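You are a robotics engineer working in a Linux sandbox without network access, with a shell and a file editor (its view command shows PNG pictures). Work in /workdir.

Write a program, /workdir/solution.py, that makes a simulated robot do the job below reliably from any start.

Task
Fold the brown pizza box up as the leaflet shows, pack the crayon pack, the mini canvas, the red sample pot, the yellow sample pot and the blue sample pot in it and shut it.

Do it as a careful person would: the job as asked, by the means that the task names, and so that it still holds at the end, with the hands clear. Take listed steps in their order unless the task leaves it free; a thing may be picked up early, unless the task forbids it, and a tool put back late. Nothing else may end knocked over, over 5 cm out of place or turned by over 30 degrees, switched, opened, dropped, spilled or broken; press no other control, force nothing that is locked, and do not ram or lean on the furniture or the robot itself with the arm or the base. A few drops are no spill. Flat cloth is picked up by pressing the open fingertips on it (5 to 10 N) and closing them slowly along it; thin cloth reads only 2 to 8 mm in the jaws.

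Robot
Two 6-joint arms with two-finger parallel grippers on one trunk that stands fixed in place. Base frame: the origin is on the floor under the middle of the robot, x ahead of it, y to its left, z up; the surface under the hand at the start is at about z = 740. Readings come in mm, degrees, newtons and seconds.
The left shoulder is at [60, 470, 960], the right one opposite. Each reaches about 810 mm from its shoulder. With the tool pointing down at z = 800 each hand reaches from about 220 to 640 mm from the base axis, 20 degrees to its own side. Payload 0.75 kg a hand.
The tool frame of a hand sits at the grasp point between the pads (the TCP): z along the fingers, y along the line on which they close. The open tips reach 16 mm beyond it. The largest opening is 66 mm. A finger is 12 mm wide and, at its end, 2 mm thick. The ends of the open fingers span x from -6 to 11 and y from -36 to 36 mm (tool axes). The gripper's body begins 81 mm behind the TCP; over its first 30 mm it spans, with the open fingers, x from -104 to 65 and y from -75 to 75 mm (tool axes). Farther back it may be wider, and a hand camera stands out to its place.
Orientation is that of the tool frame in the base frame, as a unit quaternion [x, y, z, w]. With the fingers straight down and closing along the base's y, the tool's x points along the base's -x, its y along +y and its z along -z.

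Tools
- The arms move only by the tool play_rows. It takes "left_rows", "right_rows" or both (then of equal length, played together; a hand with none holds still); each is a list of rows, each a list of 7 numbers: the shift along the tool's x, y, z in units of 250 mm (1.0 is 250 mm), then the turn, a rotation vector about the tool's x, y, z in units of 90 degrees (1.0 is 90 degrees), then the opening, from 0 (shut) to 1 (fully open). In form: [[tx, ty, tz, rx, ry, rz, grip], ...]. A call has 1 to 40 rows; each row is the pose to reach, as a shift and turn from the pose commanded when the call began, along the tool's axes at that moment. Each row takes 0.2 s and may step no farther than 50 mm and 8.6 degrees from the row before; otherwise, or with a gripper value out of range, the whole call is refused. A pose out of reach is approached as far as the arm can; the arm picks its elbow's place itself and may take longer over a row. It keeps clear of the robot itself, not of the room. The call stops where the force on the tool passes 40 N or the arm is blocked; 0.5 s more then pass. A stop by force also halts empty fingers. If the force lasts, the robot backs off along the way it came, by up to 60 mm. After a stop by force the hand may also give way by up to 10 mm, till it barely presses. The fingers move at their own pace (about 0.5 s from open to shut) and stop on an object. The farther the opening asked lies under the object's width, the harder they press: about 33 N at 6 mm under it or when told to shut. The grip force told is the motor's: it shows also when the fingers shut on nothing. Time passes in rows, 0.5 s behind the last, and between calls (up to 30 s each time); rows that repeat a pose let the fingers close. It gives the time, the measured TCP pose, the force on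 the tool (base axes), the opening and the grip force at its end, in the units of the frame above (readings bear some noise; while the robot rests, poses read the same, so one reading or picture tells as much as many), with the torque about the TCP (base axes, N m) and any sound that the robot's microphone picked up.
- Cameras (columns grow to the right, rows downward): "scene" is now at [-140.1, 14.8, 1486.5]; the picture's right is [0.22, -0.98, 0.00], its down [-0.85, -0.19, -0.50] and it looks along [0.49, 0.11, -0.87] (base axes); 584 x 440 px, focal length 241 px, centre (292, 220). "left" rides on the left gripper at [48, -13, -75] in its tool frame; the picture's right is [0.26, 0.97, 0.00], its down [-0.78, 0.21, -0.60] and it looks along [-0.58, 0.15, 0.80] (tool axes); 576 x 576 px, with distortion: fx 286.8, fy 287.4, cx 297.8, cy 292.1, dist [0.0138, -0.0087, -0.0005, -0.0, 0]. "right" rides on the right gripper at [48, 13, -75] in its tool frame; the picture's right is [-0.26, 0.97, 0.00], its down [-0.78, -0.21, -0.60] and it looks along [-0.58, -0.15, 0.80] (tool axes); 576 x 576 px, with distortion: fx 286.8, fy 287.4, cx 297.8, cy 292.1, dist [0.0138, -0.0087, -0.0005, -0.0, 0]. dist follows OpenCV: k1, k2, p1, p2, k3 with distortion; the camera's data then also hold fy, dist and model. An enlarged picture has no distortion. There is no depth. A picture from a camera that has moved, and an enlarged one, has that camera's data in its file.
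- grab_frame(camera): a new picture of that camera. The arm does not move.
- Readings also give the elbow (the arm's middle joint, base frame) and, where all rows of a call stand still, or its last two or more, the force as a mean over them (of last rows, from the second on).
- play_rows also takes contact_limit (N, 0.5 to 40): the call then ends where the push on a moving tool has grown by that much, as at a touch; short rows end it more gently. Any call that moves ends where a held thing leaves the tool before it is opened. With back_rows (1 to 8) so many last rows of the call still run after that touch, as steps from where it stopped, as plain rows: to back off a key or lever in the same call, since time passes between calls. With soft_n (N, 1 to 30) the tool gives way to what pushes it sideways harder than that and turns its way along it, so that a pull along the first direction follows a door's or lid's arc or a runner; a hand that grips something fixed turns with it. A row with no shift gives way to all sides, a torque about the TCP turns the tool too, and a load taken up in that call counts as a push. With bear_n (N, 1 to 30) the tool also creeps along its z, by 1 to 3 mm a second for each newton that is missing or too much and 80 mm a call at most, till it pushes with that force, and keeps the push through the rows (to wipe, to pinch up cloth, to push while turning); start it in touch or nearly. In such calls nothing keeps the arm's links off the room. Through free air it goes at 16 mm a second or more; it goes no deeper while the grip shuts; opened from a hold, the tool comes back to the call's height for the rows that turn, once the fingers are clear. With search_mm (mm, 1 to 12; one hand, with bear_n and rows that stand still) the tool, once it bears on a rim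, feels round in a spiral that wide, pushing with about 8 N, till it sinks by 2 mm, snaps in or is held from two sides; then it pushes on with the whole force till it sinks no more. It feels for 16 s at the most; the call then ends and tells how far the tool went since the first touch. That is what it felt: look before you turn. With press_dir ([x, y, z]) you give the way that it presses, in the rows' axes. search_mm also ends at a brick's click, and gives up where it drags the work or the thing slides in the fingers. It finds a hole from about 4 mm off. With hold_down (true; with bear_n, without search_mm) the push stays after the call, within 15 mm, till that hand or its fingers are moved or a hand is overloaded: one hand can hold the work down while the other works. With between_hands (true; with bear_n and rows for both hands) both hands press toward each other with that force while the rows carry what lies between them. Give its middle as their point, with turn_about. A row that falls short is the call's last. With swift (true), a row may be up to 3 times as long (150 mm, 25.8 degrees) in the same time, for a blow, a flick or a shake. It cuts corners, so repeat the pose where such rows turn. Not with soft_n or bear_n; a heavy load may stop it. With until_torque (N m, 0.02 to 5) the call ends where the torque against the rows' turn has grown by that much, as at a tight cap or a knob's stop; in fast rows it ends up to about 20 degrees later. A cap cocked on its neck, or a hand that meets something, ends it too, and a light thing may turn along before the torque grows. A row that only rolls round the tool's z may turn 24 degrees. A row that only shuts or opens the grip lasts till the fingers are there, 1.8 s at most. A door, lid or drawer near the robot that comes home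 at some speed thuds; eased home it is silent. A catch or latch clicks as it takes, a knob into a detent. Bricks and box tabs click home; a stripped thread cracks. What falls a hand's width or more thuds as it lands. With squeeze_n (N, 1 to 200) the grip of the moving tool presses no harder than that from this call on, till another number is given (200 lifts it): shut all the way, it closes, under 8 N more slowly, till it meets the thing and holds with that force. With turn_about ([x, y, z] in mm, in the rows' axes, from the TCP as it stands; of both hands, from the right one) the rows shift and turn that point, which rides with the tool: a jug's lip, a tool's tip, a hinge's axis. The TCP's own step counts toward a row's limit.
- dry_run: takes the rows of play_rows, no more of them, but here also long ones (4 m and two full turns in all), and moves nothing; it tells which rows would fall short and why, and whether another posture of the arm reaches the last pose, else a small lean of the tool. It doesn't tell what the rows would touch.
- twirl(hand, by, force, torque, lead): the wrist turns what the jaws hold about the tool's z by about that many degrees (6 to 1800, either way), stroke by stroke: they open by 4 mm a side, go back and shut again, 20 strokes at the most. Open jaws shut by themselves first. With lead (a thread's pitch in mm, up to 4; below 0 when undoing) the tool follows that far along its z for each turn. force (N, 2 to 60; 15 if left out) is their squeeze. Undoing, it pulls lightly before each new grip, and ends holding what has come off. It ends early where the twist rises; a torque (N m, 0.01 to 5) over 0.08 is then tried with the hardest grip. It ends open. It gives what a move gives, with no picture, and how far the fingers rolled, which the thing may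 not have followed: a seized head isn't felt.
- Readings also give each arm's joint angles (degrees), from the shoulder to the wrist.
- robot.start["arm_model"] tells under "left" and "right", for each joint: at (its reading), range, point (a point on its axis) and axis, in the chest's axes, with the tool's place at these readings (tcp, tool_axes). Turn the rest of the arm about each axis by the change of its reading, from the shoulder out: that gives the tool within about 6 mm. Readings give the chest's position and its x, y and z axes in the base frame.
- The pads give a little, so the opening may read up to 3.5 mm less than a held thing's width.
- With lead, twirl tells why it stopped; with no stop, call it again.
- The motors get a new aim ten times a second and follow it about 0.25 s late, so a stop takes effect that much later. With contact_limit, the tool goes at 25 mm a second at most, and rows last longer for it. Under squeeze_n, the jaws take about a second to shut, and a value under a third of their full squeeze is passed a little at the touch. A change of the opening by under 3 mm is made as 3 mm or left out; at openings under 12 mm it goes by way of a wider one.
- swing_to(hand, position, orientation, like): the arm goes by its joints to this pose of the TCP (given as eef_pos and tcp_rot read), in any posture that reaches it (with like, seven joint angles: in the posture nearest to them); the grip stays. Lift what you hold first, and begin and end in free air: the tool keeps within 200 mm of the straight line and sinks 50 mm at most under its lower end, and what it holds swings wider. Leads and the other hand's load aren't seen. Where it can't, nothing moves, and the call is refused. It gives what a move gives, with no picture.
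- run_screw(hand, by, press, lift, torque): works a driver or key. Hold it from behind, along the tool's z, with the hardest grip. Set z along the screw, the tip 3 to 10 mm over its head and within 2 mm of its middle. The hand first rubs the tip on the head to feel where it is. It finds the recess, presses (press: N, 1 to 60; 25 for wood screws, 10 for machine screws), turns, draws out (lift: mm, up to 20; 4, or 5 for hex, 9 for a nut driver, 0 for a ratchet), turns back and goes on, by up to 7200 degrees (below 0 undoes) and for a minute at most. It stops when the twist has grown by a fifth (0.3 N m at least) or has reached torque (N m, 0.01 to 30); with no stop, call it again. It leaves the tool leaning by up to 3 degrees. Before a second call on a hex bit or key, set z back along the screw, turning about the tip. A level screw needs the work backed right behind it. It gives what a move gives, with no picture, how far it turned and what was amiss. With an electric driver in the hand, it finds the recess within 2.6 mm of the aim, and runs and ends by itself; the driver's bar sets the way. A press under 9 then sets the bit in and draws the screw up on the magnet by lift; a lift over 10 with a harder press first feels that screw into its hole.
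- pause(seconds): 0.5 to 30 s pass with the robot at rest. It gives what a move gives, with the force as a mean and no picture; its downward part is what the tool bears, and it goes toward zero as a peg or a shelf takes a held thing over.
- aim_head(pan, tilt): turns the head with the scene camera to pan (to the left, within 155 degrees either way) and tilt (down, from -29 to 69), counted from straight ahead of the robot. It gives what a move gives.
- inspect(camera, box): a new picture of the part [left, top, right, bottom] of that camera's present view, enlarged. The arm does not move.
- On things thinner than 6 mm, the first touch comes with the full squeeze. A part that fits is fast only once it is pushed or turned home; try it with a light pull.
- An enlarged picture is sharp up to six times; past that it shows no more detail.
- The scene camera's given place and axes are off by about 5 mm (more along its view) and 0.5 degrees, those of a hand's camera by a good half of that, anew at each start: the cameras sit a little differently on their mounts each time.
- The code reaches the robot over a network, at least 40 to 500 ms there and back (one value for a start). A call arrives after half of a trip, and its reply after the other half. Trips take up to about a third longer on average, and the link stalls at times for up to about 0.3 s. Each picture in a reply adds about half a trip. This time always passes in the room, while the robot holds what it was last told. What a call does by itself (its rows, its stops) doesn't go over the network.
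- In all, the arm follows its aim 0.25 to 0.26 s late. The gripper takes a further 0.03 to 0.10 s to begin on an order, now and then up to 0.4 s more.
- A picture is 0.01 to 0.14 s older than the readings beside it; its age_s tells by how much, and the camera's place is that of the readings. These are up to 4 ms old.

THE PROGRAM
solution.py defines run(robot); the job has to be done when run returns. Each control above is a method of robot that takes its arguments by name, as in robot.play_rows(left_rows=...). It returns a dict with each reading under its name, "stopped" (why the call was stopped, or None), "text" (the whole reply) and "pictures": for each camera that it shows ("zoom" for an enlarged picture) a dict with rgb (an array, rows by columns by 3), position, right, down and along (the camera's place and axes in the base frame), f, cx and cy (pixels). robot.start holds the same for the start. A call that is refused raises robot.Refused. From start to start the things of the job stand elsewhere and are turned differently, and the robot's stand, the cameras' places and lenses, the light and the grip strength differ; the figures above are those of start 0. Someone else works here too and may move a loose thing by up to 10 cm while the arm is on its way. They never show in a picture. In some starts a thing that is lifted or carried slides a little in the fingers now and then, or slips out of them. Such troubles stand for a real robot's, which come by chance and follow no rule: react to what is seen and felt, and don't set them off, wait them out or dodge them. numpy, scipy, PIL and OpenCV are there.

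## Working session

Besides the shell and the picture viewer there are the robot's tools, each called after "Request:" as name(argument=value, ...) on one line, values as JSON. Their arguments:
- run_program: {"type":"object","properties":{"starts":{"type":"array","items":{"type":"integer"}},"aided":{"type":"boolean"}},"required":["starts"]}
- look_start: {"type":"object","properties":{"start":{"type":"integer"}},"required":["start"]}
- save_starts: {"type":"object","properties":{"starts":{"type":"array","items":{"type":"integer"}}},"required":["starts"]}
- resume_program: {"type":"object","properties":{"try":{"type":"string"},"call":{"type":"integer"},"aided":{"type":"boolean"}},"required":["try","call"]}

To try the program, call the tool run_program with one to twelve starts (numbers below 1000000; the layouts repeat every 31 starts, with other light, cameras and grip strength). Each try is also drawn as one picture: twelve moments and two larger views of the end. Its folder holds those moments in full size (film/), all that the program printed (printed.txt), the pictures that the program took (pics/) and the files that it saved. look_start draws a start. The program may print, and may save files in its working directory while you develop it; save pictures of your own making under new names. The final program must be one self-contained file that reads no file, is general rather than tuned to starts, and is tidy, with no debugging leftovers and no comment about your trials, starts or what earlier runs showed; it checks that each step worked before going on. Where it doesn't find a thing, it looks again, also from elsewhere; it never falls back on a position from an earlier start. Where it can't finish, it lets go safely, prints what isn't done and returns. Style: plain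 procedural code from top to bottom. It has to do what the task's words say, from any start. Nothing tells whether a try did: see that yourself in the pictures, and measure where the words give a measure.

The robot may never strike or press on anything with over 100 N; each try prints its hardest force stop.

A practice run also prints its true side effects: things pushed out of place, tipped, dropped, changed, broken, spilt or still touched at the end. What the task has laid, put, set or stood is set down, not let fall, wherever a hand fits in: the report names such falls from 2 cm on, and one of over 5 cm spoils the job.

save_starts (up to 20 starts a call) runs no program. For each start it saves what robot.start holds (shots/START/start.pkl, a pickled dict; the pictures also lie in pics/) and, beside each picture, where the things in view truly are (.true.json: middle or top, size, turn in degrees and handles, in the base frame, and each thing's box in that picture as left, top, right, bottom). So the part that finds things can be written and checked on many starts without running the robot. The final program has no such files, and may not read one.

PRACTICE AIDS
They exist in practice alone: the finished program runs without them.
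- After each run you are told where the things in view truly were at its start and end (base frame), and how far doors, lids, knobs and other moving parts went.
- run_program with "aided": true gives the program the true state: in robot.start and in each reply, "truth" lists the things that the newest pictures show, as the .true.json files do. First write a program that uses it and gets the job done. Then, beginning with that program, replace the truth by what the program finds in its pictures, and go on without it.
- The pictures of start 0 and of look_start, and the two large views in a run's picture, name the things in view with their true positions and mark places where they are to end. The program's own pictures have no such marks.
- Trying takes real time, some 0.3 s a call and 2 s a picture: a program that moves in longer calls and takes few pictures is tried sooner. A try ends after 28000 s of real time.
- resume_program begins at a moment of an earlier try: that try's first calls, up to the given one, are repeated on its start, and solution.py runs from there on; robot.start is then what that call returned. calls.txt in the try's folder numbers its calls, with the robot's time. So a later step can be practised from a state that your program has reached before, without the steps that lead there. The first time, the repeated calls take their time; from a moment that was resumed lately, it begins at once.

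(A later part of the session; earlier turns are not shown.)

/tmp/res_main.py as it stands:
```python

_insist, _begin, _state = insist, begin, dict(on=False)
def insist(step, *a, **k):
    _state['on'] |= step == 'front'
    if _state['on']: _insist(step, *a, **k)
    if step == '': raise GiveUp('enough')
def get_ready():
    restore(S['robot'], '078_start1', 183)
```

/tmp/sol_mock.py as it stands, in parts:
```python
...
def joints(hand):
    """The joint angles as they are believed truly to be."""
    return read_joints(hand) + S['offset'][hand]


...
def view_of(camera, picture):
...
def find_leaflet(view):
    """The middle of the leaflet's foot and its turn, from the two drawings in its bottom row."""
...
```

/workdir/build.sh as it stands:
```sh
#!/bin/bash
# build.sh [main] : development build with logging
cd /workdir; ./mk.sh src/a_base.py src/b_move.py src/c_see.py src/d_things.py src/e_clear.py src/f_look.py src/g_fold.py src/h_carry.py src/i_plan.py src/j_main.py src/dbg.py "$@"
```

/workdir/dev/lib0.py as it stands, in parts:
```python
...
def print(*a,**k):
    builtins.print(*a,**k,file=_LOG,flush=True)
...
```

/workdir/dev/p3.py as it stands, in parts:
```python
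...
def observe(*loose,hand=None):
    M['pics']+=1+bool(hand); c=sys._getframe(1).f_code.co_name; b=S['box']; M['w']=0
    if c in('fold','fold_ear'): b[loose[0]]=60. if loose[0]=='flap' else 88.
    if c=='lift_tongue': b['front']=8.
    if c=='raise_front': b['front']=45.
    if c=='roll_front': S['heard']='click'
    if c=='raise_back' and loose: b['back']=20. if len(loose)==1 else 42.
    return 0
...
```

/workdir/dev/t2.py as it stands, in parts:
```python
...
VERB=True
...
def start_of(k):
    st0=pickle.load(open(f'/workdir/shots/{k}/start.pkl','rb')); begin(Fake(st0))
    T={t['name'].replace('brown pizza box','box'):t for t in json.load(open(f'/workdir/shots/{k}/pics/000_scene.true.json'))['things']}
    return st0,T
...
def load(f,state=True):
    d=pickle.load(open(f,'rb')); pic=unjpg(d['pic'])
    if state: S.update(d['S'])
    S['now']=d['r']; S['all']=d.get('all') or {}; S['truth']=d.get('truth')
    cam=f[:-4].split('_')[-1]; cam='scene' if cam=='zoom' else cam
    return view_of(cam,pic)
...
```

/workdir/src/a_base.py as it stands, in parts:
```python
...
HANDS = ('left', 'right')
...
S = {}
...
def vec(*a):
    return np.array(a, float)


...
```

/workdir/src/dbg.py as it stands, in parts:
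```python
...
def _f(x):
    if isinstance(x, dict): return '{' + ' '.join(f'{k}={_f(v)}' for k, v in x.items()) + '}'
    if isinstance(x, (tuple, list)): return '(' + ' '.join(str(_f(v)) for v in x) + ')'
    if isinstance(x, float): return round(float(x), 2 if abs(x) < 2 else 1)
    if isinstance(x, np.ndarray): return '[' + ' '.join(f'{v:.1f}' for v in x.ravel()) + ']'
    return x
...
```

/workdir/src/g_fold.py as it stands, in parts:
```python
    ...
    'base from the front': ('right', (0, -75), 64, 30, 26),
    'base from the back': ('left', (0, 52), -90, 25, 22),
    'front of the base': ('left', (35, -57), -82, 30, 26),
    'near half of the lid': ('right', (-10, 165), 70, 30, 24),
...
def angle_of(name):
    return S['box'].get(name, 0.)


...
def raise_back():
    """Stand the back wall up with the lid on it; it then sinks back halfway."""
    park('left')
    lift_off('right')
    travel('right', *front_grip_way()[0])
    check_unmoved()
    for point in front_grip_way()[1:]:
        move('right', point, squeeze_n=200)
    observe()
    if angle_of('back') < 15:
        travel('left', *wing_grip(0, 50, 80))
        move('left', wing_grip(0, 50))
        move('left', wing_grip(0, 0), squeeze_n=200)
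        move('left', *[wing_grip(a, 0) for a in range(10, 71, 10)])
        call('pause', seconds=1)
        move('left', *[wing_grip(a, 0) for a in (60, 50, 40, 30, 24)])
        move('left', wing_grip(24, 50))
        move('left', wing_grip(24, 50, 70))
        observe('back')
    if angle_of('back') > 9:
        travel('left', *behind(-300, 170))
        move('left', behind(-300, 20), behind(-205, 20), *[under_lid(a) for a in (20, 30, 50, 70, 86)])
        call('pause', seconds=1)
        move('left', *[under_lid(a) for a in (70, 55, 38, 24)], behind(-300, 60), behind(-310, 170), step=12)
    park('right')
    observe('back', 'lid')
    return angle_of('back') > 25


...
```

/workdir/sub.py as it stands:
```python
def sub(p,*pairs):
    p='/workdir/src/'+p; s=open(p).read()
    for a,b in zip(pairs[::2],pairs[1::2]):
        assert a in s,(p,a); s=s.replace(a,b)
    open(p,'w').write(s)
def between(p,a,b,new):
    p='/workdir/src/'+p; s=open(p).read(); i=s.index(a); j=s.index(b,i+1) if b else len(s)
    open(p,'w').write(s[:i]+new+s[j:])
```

```bash
cd /workdir; cat > /tmp/e.py <<'EOF'
exec(open('/workdir/sub.py').read())
sub('g_fold.py',"-82, 30, 26)","-82, 30, 22)","-90, 25, 22)","-90, 25, 21)","for a in (20, 30, 50, 70, 86)])","for a in (20, 30, 50, 70, 86, 94)])","return angle_of('back') > 25","return angle_of('back') > 17")
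EOF
python3 /tmp/e.py; ./build.sh; sed -i "s/    if c=='lift_tongue': b\['front'\]=8.//; s/b\['back'\]=20. if len(loose)==1 else 42./b['back']=18. if len(loose)==1 else 28./" dev/p3.py
cat > mock.sh <<'EOF'
#!/bin/bash
cd /workdir; ./build.sh; cp solution.py /tmp/mock_sol.py; export SOL=/tmp/mock_sol.py OMP_NUM_THREADS=1 OPENBLAS_NUM_THREADS=1
printf '%s\n' ${@:-$(seq 0 30)} | xargs -P2 -I{} sh -c 'python3 dev/p3.py {} 2>&1 | uniq -c | cut -c6-190 > /tmp/mock_{}.txt'
for k in ${@:-$(seq 0 30)}; do cat /tmp/mock_$k.txt; done
EOF
chmod +x mock.sh; time ./mock.sh; cat dev/p2.py | head -30
```

```text
 1 0 cpu 18 min 19.3 drags 2 takes 9 {}
 1 1 cpu 16 min 16.9 drags 1 takes 5 {}
 6 HITCH far wing things stay in the way of the box
 1 GAVE UP the lid's far wing does not stand
 1 Not done: the lid's far wing does not stand
 1 2 cpu 84 min 39.5 drags 0 takes 74 {}
 6 HITCH far wing things stay in the way of the box
 1 GAVE UP the lid's far wing does not stand
 1 Not done: the lid's far wing does not stand
 1 3 cpu 97 min 40.3 drags 1 takes 74 {}
 1 4 cpu 17 min 16.7 drags 1 takes 5 {}
 6 HITCH far wing there is no clear way for the left hand
 1 GAVE UP the lid's far wing does not stand
 1 Not done: the lid's far wing does not stand
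 1 5 cpu 17 min 10.5 drags 1 takes 1 {}
12 HITCH pack the mini canvas cannot be gripped
 1 GAVE UP not all things are packed
 1 Not done: not all things are packed
 1 6 cpu 31 min 18.3 drags 3 takes 7 {}
 6 HITCH far wing things stay in the way of the box
 1 GAVE UP the lid's far wing does not stand
 1 Not done: the lid's far wing does not stand
 1 7 cpu 71 min 40.1 drags 1 takes 74 {}
 1 8 cpu 16 min 18.1 drags 2 takes 7 {}
 1 9 cpu 18 min 18.9 drags 2 takes 8 {}
 1 10 cpu 15 min 17.8 drags 1 takes 7 {}
 6 HITCH far front ear things stay in the way of the box
 1 GAVE UP the far front ear is not folded in
 1 Not done: the far front ear is not folded in
 1 11 cpu 15 min 5.6 drags 1 takes 2 {}
 6 HITCH far wing things stay in the way of the box
 1 GAVE UP the lid's far wing does not stand
 1 Not done: the lid's far wing does not stand
 1 12 cpu 92 min 40.4 drags 1 takes 74 {}
 1 13 cpu 19 min 19.1 drags 4 takes 6 {}
 1 14 cpu 19 min 16.9 drags 1 takes 5 {}
 1 15 cpu 23 min 18.3 drags 2 takes 7 {}
 1 16 cpu 29 min 19.4 drags 4 takes 7 {}
 1 17 cpu 23 min 17.9 drags 2 takes 6 {}
 1 18 cpu 25 min 18.8 drags 2 takes 8 {}
 6 HITCH far wing there is no clear way for the left hand
 1 GAVE UP the lid's far wing does not stand
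 1 Not done: the lid's far wing does not stand
 1 19 cpu 27 min 11.4 drags 2 takes 1 {}
 1 20 cpu 24 min 17.9 drags 2 takes 6 {}
 1 21 cpu 25 min 18.3 drags 2 takes 7 {}
 1 22 cpu 29 min 19.4 drags 2 takes 8 {}
 1 23 cpu 25 min 18.2 drags 2 takes 6 {}
 1 24 cpu 30 min 20.1 drags 5 takes 7 {}
 1 25 cpu 27 min 19.8 drags 4 takes 7 {}
 6 HITCH far wing things stay in the way of the box
 1 GAVE UP the lid's far wing does not stand
 1 Not done: the lid's far wing does not stand
 1 26 cpu 105 min 40.9 drags 1 takes 75 {}
 1 27 cpu 23 min 17.3 drags 2 takes 5 {}
 1 GAVE UP not all things are packed
 1 Not done: not all things are packed
 1 28 cpu 38 min 26.8 drags 5 takes 22 {}
 1 29 cpu 22 min 18.7 drags 3 takes 6 {}
 1 30 cpu 22 min 19.8 drags 2 takes 8 {}
exec(open('/workdir/dev/t2.py').read())
L=pickle.load(open('/workdir/dev/layouts.pkl','rb'))
def setup(k):
    st0,T=start_of(k); l=L[k]
    S['box']=dict(l['box']); S['table']=l['table']; S['things']={n:p.copy() for n,p in l['things'].items()}
    S['leaflet']=vec(np.clip(l['box']['x']+222,500,640),l['box']['y']+45,-1)
    for h in HANDS: S['aim'][h]=inverse(h,*PARK[h]); S['grip'][h]=66
if __name__=='__main__':
  setup(1)
  for s in STEPS:
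    print(s,[round(margins(s,vec(*p)[None])[0]) for p in ((380,59,-8),(380,95,-8),(360,-27,-11))])
  for k in range(31):
    setup(k); t=time.time(); print(k,end=' '); plan=plan_places(STEPS[0]); b=in_the_way_of(plan)
    print('     ',round(time.time()-t,1),[n for n in THINGS if b(outline_of(n,S['things'][n]))])
real	9m9.192s
user	17m49.207s
sys	0m4.595s
```

Request:
save_starts(starts=[31,32,33,34,35,36,37,38,39,40,41,42,43,44,45,46,47,48,49,50])

```text
shots/31: start.pkl, pics/000_scene.true.json, pics/000_right.true.json, pics/000_left.true.json
shots/32: start.pkl, pics/000_scene.true.json, pics/000_right.true.json, pics/000_left.true.json
shots/33: start.pkl, pics/000_scene.true.json, pics/000_right.true.json, pics/000_left.true.json
shots/34: start.pkl, pics/000_scene.true.json, pics/000_right.true.json, pics/000_left.true.json
shots/35: start.pkl, pics/000_scene.true.json, pics/000_right.true.json, pics/000_left.true.json
shots/36: start.pkl, pics/000_scene.true.json, pics/000_right.true.json, pics/000_left.true.json
shots/37: start.pkl, pics/000_scene.true.json, pics/000_right.true.json, pics/000_left.true.json
shots/38: start.pkl, pics/000_scene.true.json, pics/000_right.true.json, pics/000_left.true.json
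shots/39: start.pkl, pics/000_scene.true.json, pics/000_right.true.json, pics/000_left.true.json
shots/40: start.pkl, pics/000_scene.true.json, pics/000_right.true.json, pics/000_left.true.json
shots/41: start.pkl, pics/000_scene.true.json, pics/000_right.true.json, pics/000_left.true.json
shots/42: start.pkl, pics/000_scene.true.json, pics/000_right.true.json, pics/000_left.true.json
shots/43: start.pkl, pics/000_scene.true.json, pics/000_right.true.json, pics/000_left.true.json
shots/44: start.pkl, pics/000_scene.true.json, pics/000_right.true.json, pics/000_left.true.json
shots/45: start.pkl, pics/000_scene.true.json, pics/000_right.true.json, pics/000_left.true.json
shots/46: start.pkl, pics/000_scene.true.json, pics/000_right.true.json, pics/000_left.true.json
shots/47: start.pkl, pics/000_scene.true.json, pics/000_right.true.json, pics/000_left.true.json
shots/48: start.pkl, pics/000_scene.true.json, pics/000_right.true.json, pics/000_left.true.json
shots/49: start.pkl, pics/000_scene.true.json, pics/000_right.true.json, pics/000_left.true.json
shots/50: start.pkl, pics/000_scene.true.json, pics/000_right.true.json, pics/000_left.true.json
```

Request:
save_starts(starts=[51,52,53,54,55,56,57,58,59,60,61])

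```text
shots/51: start.pkl, pics/000_scene.true.json, pics/000_right.true.json, pics/000_left.true.json
shots/52: start.pkl, pics/000_scene.true.json, pics/000_right.true.json, pics/000_left.true.json
shots/53: start.pkl, pics/000_scene.true.json, pics/000_right.true.json, pics/000_left.true.json
shots/54: start.pkl, pics/000_scene.true.json, pics/000_right.true.json, pics/000_left.true.json
shots/55: start.pkl, pics/000_scene.true.json, pics/000_right.true.json, pics/000_left.true.json
shots/56: start.pkl, pics/000_scene.true.json, pics/000_right.true.json, pics/000_left.true.json
shots/57: start.pkl, pics/000_scene.true.json, pics/000_right.true.json, pics/000_left.true.json
shots/58: start.pkl, pics/000_scene.true.json, pics/000_right.true.json, pics/000_left.true.json
shots/59: start.pkl, pics/000_scene.true.json, pics/000_right.true.json, pics/000_left.true.json
shots/60: start.pkl, pics/000_scene.true.json, pics/000_right.true.json, pics/000_left.true.json
shots/61: start.pkl, pics/000_scene.true.json, pics/000_right.true.json, pics/000_left.true.json
```

```bash
cd /workdir; cat > dev/l1.py <<'EOF'
exec(open('/workdir/dev/t2.py').read())
L=pickle.load(open('/workdir/dev/layouts.pkl','rb')); VERB=False
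sc=[0]
def log(*a):
    if a[0]=='leaflet': sc[0]=a[1]
for k in range(31):
    out=[]
    for n in (k,k+31):
        st0,T=start_of(n); S['aim']={h:joints(h) for h in HANDS}
        v=view_of('scene',st0['pictures']['scene']); r=find_leaflet(v); out.append((round(sc[0],2),r,vec(*T['box']['centre'][:2]) if 'box' in T else None))
    print(k,_f(vec(*L[k]['box'].values())),_f(vec(*L[k]['table'])),*[_f(o) for o in out])
    L[k]['leaflets']=out
pickle.dump(L,open('/workdir/dev/layouts2.pkl','wb'))
EOF
python3 dev/l1.py | sed 's/\.[0-9] / /g; s/\.[0-9]\]/]/g'
```

```text
0 [403 205 -4] [224 -236] (0.43 None [403 205]) (0.56 None [403 205])
1 [380 59 -8] [240 -336] (0.44 None [380 59]) (0 None [380 59])
2 [379 78 -13] [220 -228] (0.61 [732 -151 -10] [379 78]) (0.57 None [379 77])
3 [381 171 9] [220 -224] (0.51 None [381 171]) (0.59 None [381 171])
4 [376 114 -10] [226 -330] (0.54 None [376 114]) (0.86 [570 165 -3] [376 114])
5 [304 65 5] [236 -286] (0.84 [539 172 -6] [304 65]) (0.56 None [304 65])
6 [326 185 16] [224 -222] (0.54 None [326 185]) (0.69 [554 198 3] [326 185])
7 [375 156 -6] [222 -226] (0 None [375 156]) (0.47 None [375 156])
8 [457 23 2] [240 -334] (0.54 None [457 23]) (0.46 None [457 23])
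9 [481 172 4] [242 -234] (0.46 None [481 172]) (0.61 [349 540 1] [481 172])
10 [375 28 10] [222 -380] (0.59 None [375 28]) (0.54 None [375 28])
11 [300 1 -10] [240 -330] (0.68 [519 157 -6] [300 1]) (0.56 None [300 1])
12 [358 145 -6] [224 -222] (0.61 [320 555 -2] [358 145]) (0.56 None [358 145])
13 [319 113 -11] [222 -282] (0.62 [542 155 2] [319 113]) (0.62 [310 496 -1] [319 113])
14 [400 37 28] [236 -378] (0.51 None [400 37]) (0.45 None [400 37])
15 [365 155 22] [222 -330] (0.55 None [365 155]) (0.64 [518 169 -5] [365 155])
16 [284 23 -3] [226 -380] (0.52 None [284 23]) (0.54 None [284 23])
17 [401 60 17] [248 -332] (0.55 None [401 60]) (0 None [401 60])
18 [380 133 14] [220 -284] (0.63 [335 498 9] [380 133]) (0.59 None [380 133])
19 [321 91 -13] [224 -292] (0.55 None [321 91]) (0.47 None [321 91])
20 [379 99 3] [226 -328] (0.51 None [379 99]) (0 [580 176 -13] [379 99])
21 [325 166 11] [226 -328] (0.58 None [325 166]) (0.57 None [325 166])
22 [452 217 6] [244 -172] (0.52 None [452 217]) (0.64 [624 228 9] [452 217])
23 [364 104 12] [228 -278] (0.55 None [364 104]) (0.61 [557 86 6] [364 104])
24 [284 141 2] [224 -282] (0.54 None [284 141]) (0.78 [546 187 -5] [284 141])
25 [461 178 -11] [296 -278] (0.55 None [461 178]) (0.48 None [461 178])
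26 [348 162 38] [224 -222] (0.56 None [348 162]) (0.67 [549 162 4] [348 162])
27 [459 16 -6] [240 -328] (0 None [459 16]) (0.51 None [459 16])
28 [434 345 17] [244 -80] (0.57 None [434 345]) (0.63 [596 401 8] [434 345])
29 [360 97 10] [226 -262] (0.68 [524 203 -3] [360 97]) (0.55 None [360 97])
30 [384 145 29] [222 -228] (0.51 None [384 145]) (0.53 None [385 145])
```

```bash
cd /workdir && ls && wc -l src/* && cat build.sh mock.sh res.sh lg.sh && cat src/i_plan.py
```

```text
build.sh
dev
last.sh
lg.sh
mk.sh
mock.sh
old
pics
res.sh
runs
sheet.py
shots
solution.py
src
start0
stats.py
sub.py
tr.sh
  157 src/a_base.py
  144 src/b_move.py
  408 src/c_see.py
  106 src/d_things.py
   57 src/dbg.py
  139 src/e_clear.py
  165 src/f_look.py
  384 src/g_fold.py
  231 src/h_carry.py
  220 src/i_plan.py
   78 src/j_main.py
 2089 total
#!/bin/bash
# build.sh [main] : development build with logging
cd /workdir; ./mk.sh src/a_base.py src/b_move.py src/c_see.py src/d_things.py src/e_clear.py src/f_look.py src/g_fold.py src/h_carry.py src/i_plan.py src/j_main.py src/dbg.py "$@"
#!/bin/bash
cd /workdir; ./build.sh; cp solution.py /tmp/mock_sol.py; export SOL=/tmp/mock_sol.py OMP_NUM_THREADS=1 OPENBLAS_NUM_THREADS=1
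printf '%s\n' ${@:-$(seq 0 30)} | xargs -P2 -I{} sh -c 'python3 dev/p3.py {} 2>&1 | uniq -c | cut -c6-190 > /tmp/mock_{}.txt'
for k in ${@:-$(seq 0 30)}; do cat /tmp/mock_$k.txt; done
#!/bin/bash
# res.sh folder number step [last step] : build a program that goes on with the job from a step
cd /workdir; cat > /tmp/res_main.py <<EOT

_insist, _begin, _state = insist, begin, dict(on=False)
def insist(step, *a, **k):
    _state['on'] |= step == '$3'
    if _state['on']: _insist(step, *a, **k)
    if step == '$4': raise GiveUp('enough')
def get_ready():
    restore(S['robot'], '$1', $2)
EOT
./build.sh /tmp/res_main.py; echo "resume $1 call $(($2-1))"
#!/bin/bash
# lg.sh run from to : log
d=$(ls -d /workdir/runs/$1 /workdir/runs/$1* 2>/dev/null | head -1); awk -v a=${2:-0} -v b=${3:-99999} '{n=substr($1,2)+0} n>=a&&n<=b' $d/log.txt | grep -v "spot scene\| view \|leaflet 0" | sed 's/  */ /g; s/\.0\b//g; s/front ear/fe/g; s/back ear/be/g; s/ [fn][a-z]* [fb]e=(-\?0 -[0-9.]*)//g; s/{[fn][a-z]* [fb]e=(-\?0 -[0-9.]*)/{/; s/ {}//; s/ share//' | grep -v "${X:-XXXX}" | cut -c1-${W:-200}


# ---------------------------------------------------------------- where the box should lie for each step

STEPS = ('far side', 'near side', *EARS, 'front', 'roll', 'far wing', 'near wing', 'flap', 'back', 'pack', 'lid')
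PLACES = np.arange(280, 501, 5.), np.arange(-80, 201, 5.), np.arange(-16, 17, 4.)
MOVE_COST, COST_PER = 1.5, vec(0.004, 0.004, 0.02)


def box_place():
    return vec(*[S['box'][k] for k in POSE])


def ways_of(step):
    """The poses of each hand that bound the reach and the room that a step takes."""
    def pinned(name):
        return {PINS[name][0]: pin_way(name)}
    if step == 'front':
        return dict(left=pin_way('front of the base') + pin_way('base from the back'), right=edge_way(FOLDS[step]) + wall_way())
    if step in FOLDS:
        way = bend_way(FOLDS[step], 0)
        return dict(pinned(FOLDS[step].pin), left=edge_way(FOLDS[step]) + way[:3] + way[-4:])
    if step in EARS:
        return dict(pinned(EAR_PIN[EARS[step][1]]), **{HANDS[EARS[step][1] < 0]: ear_way(step)})
    if step == 'roll':
        return dict(pinned('base from the back'), right=roll_way() + ridge_way())
    if step == 'back':
        return dict(right=front_grip_way(), left=[wing_grip(0, 50, 80), wing_grip(0, 50), wing_grip(70, 0), behind(-300, 20)])
    if step == 'pack':
        return dict(right=[tip((*SPOTS[name], 70), leaning(V + U * 0.7, 16 * is_round(name)) @ frame(-UP, V), 0, 50) for name in SPOTS])
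    return dict(right=backstop_way() + [raised(cage(23, 214, 27), 60)] + tuck_way(), left=[behind(-300, 50), under_lid(86), on_lid(67, 85)])


def card_before(step):
    """The card's panels in the box's frame as they stand when a step begins."""
    done = STEPS[:STEPS.index(step)]
    box = {name: 90. for name in done + ('top', 'inner') * ('roll' in done) if name in PANELS}
    box.update({name: 40. for name in ('front', 'back') if name in done[-2:] and 'roll' not in done[-1:]})
    return [shape - TABLE * UP for shape in card_shapes(dict(box, x=0., y=0., yaw=0.))]


def footprint(shapes):
    """The distance from the shapes, on a grid in the box's frame with 2 mm cells."""
    mask = np.ones((500, 500), np.uint8)
    for shape in shapes:
        cv2.fillConvexPoly(mask, cv2.convexHull(np.round(shape[:, 1::-1] / 2 + 250).astype(np.int32)), 0)
    return 2 * cv2.distanceTransform(mask, cv2.DIST_L2, 5)


@functools.lru_cache(None)
def demands_of(step):
    """What a step takes, in the box's frame: the places of the wrists, of the hands and of the card, the points
    that need the table under them, and the footprints of the card and of all that comes low over the table."""
    ways, card = ways_of(step), card_before(step)
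    wrists = []
    for hand, way in ways.items():
        for p, R, _, *push in way:
            wrist = p - HAND * R[:, 2]
            wrists.append((hand, in_box(wrist), norm(wrist - shoulder(hand)) + reach_left(hand, p, R, -push[0][2] if push else 0)))
    hands = [in_box(hand_points(*point[:3])) for way in ways.values() for point in way]
    low = [points[points[:, 2] < 26] for points in hands if points[:, 2].min() < 26]
    hands = np.concatenate(hands)
    bearing = np.r_[hands[hands[:, 2] < 3], block((-60, 60), (-92 if step in ('roll', 'back', 'lid') else -45, 60), (0,))]
    return dict(wrists=wrists, hands=hands, card=np.concatenate(card), bearing=bearing, sliding=footprint(card), working=footprint(card + low))


def margins(step, places):
    """How much a step has to spare, in reach and in room, with the box at each of these places."""
    need, facing, result = demands_of(step), rz(S['leaflet'][2])[:, 0], np.zeros(len(places))
    for yaw in np.unique(places[:, 2]):
        Q, at = rz(yaw), places[places[:, 2] == yaw] * [1, 1, 0] + TABLE * UP
        spare = [reach - norm(at + Q @ wrist - shoulder(hand), axis=1) for hand, wrist, reach in need['wrists']]
        solid = np.r_[need['hands'], need['card']] @ Q.T
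        solid = solid[solid[:, 2] < LEAFLET['size'][2]]
        spare.append((vec(*S['leaflet'][:2], TABLE) - at) @ facing - (solid @ facing - LEAFLET['lean'] * solid[:, 2]).max() - 5)
        spare.append(at[:, 0] + (need['hands'][need['hands'][:, 2] < DECK[1] - TABLE + 10] @ Q[0]).min() - DECK[0])
        spare += [at[:, k] + (need['bearing'] @ Q[k]).min() - S['table'][k] - 4 for k in (0, 1)]
        result[places[:, 2] == yaw] = np.min(spare, 0)
    return result


def joints_allow(step):
    return all(joint_room(inverse(hand, p, R)) > 4 for hand, way in ways_of(step).items() for p, R, *_ in way)


def distance_from(distances, places, points):
    """How far each point lies from a footprint, for each of the box's places."""
    x, y = points[:, 0] - places[:, :1], points[:, 1] - places[:, 1:2]
    c, s = cos(places[:, 2:]), sin(places[:, 2:])
    u, v = np.clip(np.round([c * x + s * y, c * y - s * x]) // 2 + 250, 0, 499).astype(int)
    return distances[u, v]


def plan_places(step):
    """The box's place for this step and for each later one, with as few and as short moves as may be."""
    places = np.r_[[box_place()], block(*PLACES)]
    steps, to_go, onward = STEPS[STEPS.index(step):], [], 0.
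    loose = np.reshape([at for name, at in S['things'].items() if not is_packed(name)], (-1, 3))

    def cost_of_move(start):
        return MOVE_COST + abs(places - start) @ COST_PER
    for later in steps[::-1]:
        spare = margins(later, places)
        cost = np.where(spare < 0, 4 - spare, 0) + 0.005 * np.clip(12 - spare, 0, 12) ** 2 + 0.0005 * (places[:, 2] + 6) ** 2
        cost[0] = (4 - spare[0]) * (spare[0] < 0) + 9 * (not joints_allow(later))
        cost += 0.15 * (distance_from(demands_of(later)['working'], places, loose) < 30).sum(1)
        cost += 0.01 * np.maximum(0, S['table'][1] + 70 - places[:, 1] - demands_of(later)['card'][:, 1].min())
        to_go.insert(0, cost + onward)
        moved = to_go[0][1:].reshape([len(axis) for axis in PLACES])
        for axis, rate in zip(PLACES, COST_PER):
            moved = (moved[..., None] + rate * abs(axis[:, None] - axis)[:, None, None]).min(0)
        onward = np.minimum(to_go[0], np.r_[(to_go[0] + cost_of_move(places[0])).min(), MOVE_COST + moved.ravel()])
    chosen, at = [], 0
    for costs in to_go:
        moved = costs + cost_of_move(places[at])
        at = at if costs[at] <= moved.min() else moved.argmin()
        chosen.append(places[at])
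    log('plan', step, box_place(), *[(s, p, round(margins(s, p[None])[0])) for s, p, o in zip(steps, chosen, [box_place()] + chosen) if (p != o).any()], 'least', round(min(margins(s, p[None])[0] for s, p in zip(steps, chosen))))
    return list(zip(steps, chosen))


def room_left_by(plan):
    """A function that gives how far points lie from where the box will slide and the fingers will work on it.
    Points for the fingers that are to take a thing count only against the box as it will stand for packing."""
    areas, before = [], box_place()
    for step, place in plan:
        areas.append((demands_of(step)['working'], place[None]))
        if (place != before).any():
            areas.append((demands_of(step)['sliding'], np.linspace(before, place, 12)))
        before = place

    def room(points, fingers=None):
        result = np.min([distance_from(distances, places, points).min(0) for distances, places in areas], 0)
        if fingers is not None:
            result = np.minimum(result, distance_from(demands_of('pack')['sliding'], before[None], fingers).min() + 6)
        return result
    return room


def clear_away(plan):
    """Move the things that are in the way of the plan's first step aside."""
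    now, later = room_left_by(plan[:1]), room_left_by(plan)
    last_move = (plan[0][1] != box_place()).any() and all((place == plan[0][1]).all() for _, place in plan)
    hemmed_in = [name for name, at in S['things'].items() if last_move and not is_packed(name)
                 and later(outline_of(name, at), fingers_at(name, at)).min() <= 6]
    for _ in range(12):
        names = [name for name in THINGS if not is_packed(name) and now(outline_of(name, S['things'][name])).min() < 6]
        hemmed_in = [name for name in hemmed_in if name not in names]
        if not names:
            for name in hemmed_in:
                move_aside(name, now, later)
            return
        others = sorted((name for name in THINGS if name not in names and not is_packed(name)),
                        key=lambda name: norm(S['things'][name][:2] - S['things'][names[0]][:2]))
        if not any(move_aside(name, now, later) for name in names + others[:1]):
            break
    raise Hitch('things stay in the way of the box')


def drag(goal):
    """Slide the box to a place under the fingertips of both hands, or of the one that reaches it."""
    start = box_place()
    if angle_of('back') > 9:
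        spots = dict(right=(-20,), left=())
    else:
        spots = dict(right=(-15,) if angle_of('front') > 3 else (-60, -175), left=sorted((230, 170, 120), key=lambda v: abs(norm(at_box((0, v, 0)) - shoulder('left')) - 520)))

    def on_card(v, place):
        return rz(place[2]) @ vec(0, v, 0) + [place[0], place[1], TABLE]
    holds, nothing = {}, cKDTree([[0, 0, 0]])
    for hand in HANDS:
        park(hand)
    for hand in HANDS[::-1]:
        tree = obstacles(hand)
        for v, tilt in [(v, tilt) for v in spots[hand] for tilt in TILTS[:4]]:
            yaws = [yaw for yaw in ALL_ROUND if room_at(hand, on_card(v, goal), rz(yaw) @ frame(-UP, U) @ ry(-tilt), -4, 0, nothing) > 8]
            R = best_axes(hand, on_card(v, start), yaws, tilt, -4, 0, tree, 10)
            if R is not None:
                holds[hand] = v, R
                travel(hand, *grasp_pose(on_card(v, start), R, 65, 0))
                break
    if not holds:
        raise Hitch('neither hand can slide the box')
    check_unmoved()
    start = box_place()
    packed = {name: in_box(vec(*S['things'][name][:2], TABLE)) for name in THINGS if is_packed(name)}
    play({hand: trace(hand, [grasp_pose(on_card(v, start), R, z, 0) + (-f * UP,) for z, f in ((8, 0), (-4, 0), (-4, 6))], 8)
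          for hand, (v, R) in holds.items()}, squeeze_n=200)
    level = {hand: np.clip(tip_now(hand, 0)[2] - 5, -7, 3) for hand in holds}
    for _ in range(7):
        here, under = box_place(), {hand: tip_now(hand, 0) for hand in holds}
        rest = (goal - here) * [1, 1, len(holds) - 1]
        if abs(rest * [1, 1, 2.5]).max() < 3.5 or any(norm(under[hand][:2] - [0, holds[hand][0]]) > 30 for hand in holds):
            break
        path = np.linspace(here, here + rest / max(1, abs(rest / [70, 70, 10]).max()), 10)
        for place in path[1:]:
            place[0] -= max(0, 5 - off_leaflet(np.concatenate(card_shapes(dict(S['box'], **dict(zip(POSE, place)))))).min())
        tracks = {}
        for hand, (_, R) in holds.items():
            tips = [rz(place[2]) @ under[hand] + [place[0], place[1], 0] for place in path]
            tracks[hand] = trace(hand, [grasp_pose(b + R @ vec(0, 0, -5), R, level[hand], 0) + (3 * unit(b - a + 1e-6) - 8 * UP,) for a, b in zip(tips, tips[1:])])
        play(tracks)
        S['box'].update(zip(POSE, path[-1]))
        observe()
    play({hand: trace(hand, [raised(pose(hand) + (0,), z) for z in (2, 70)], 12) for hand in holds})
    observe()
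    log('dragged', list(holds), start, goal, box_place())
    for name, at in packed.items():
        S['things'][name] = vec(*at_box(at)[:2], S['things'][name][2] + S['box']['yaw'] - start[2])


def make_room(step):
    """Have the box where the step can be done, with nothing in the way."""
    for _ in range(3):
        refresh_things()
        plan = plan_places(step)
        clear_away(plan)
        if (plan[0][1] == box_place()).all():
            return
        drag(plan[0][1])
```

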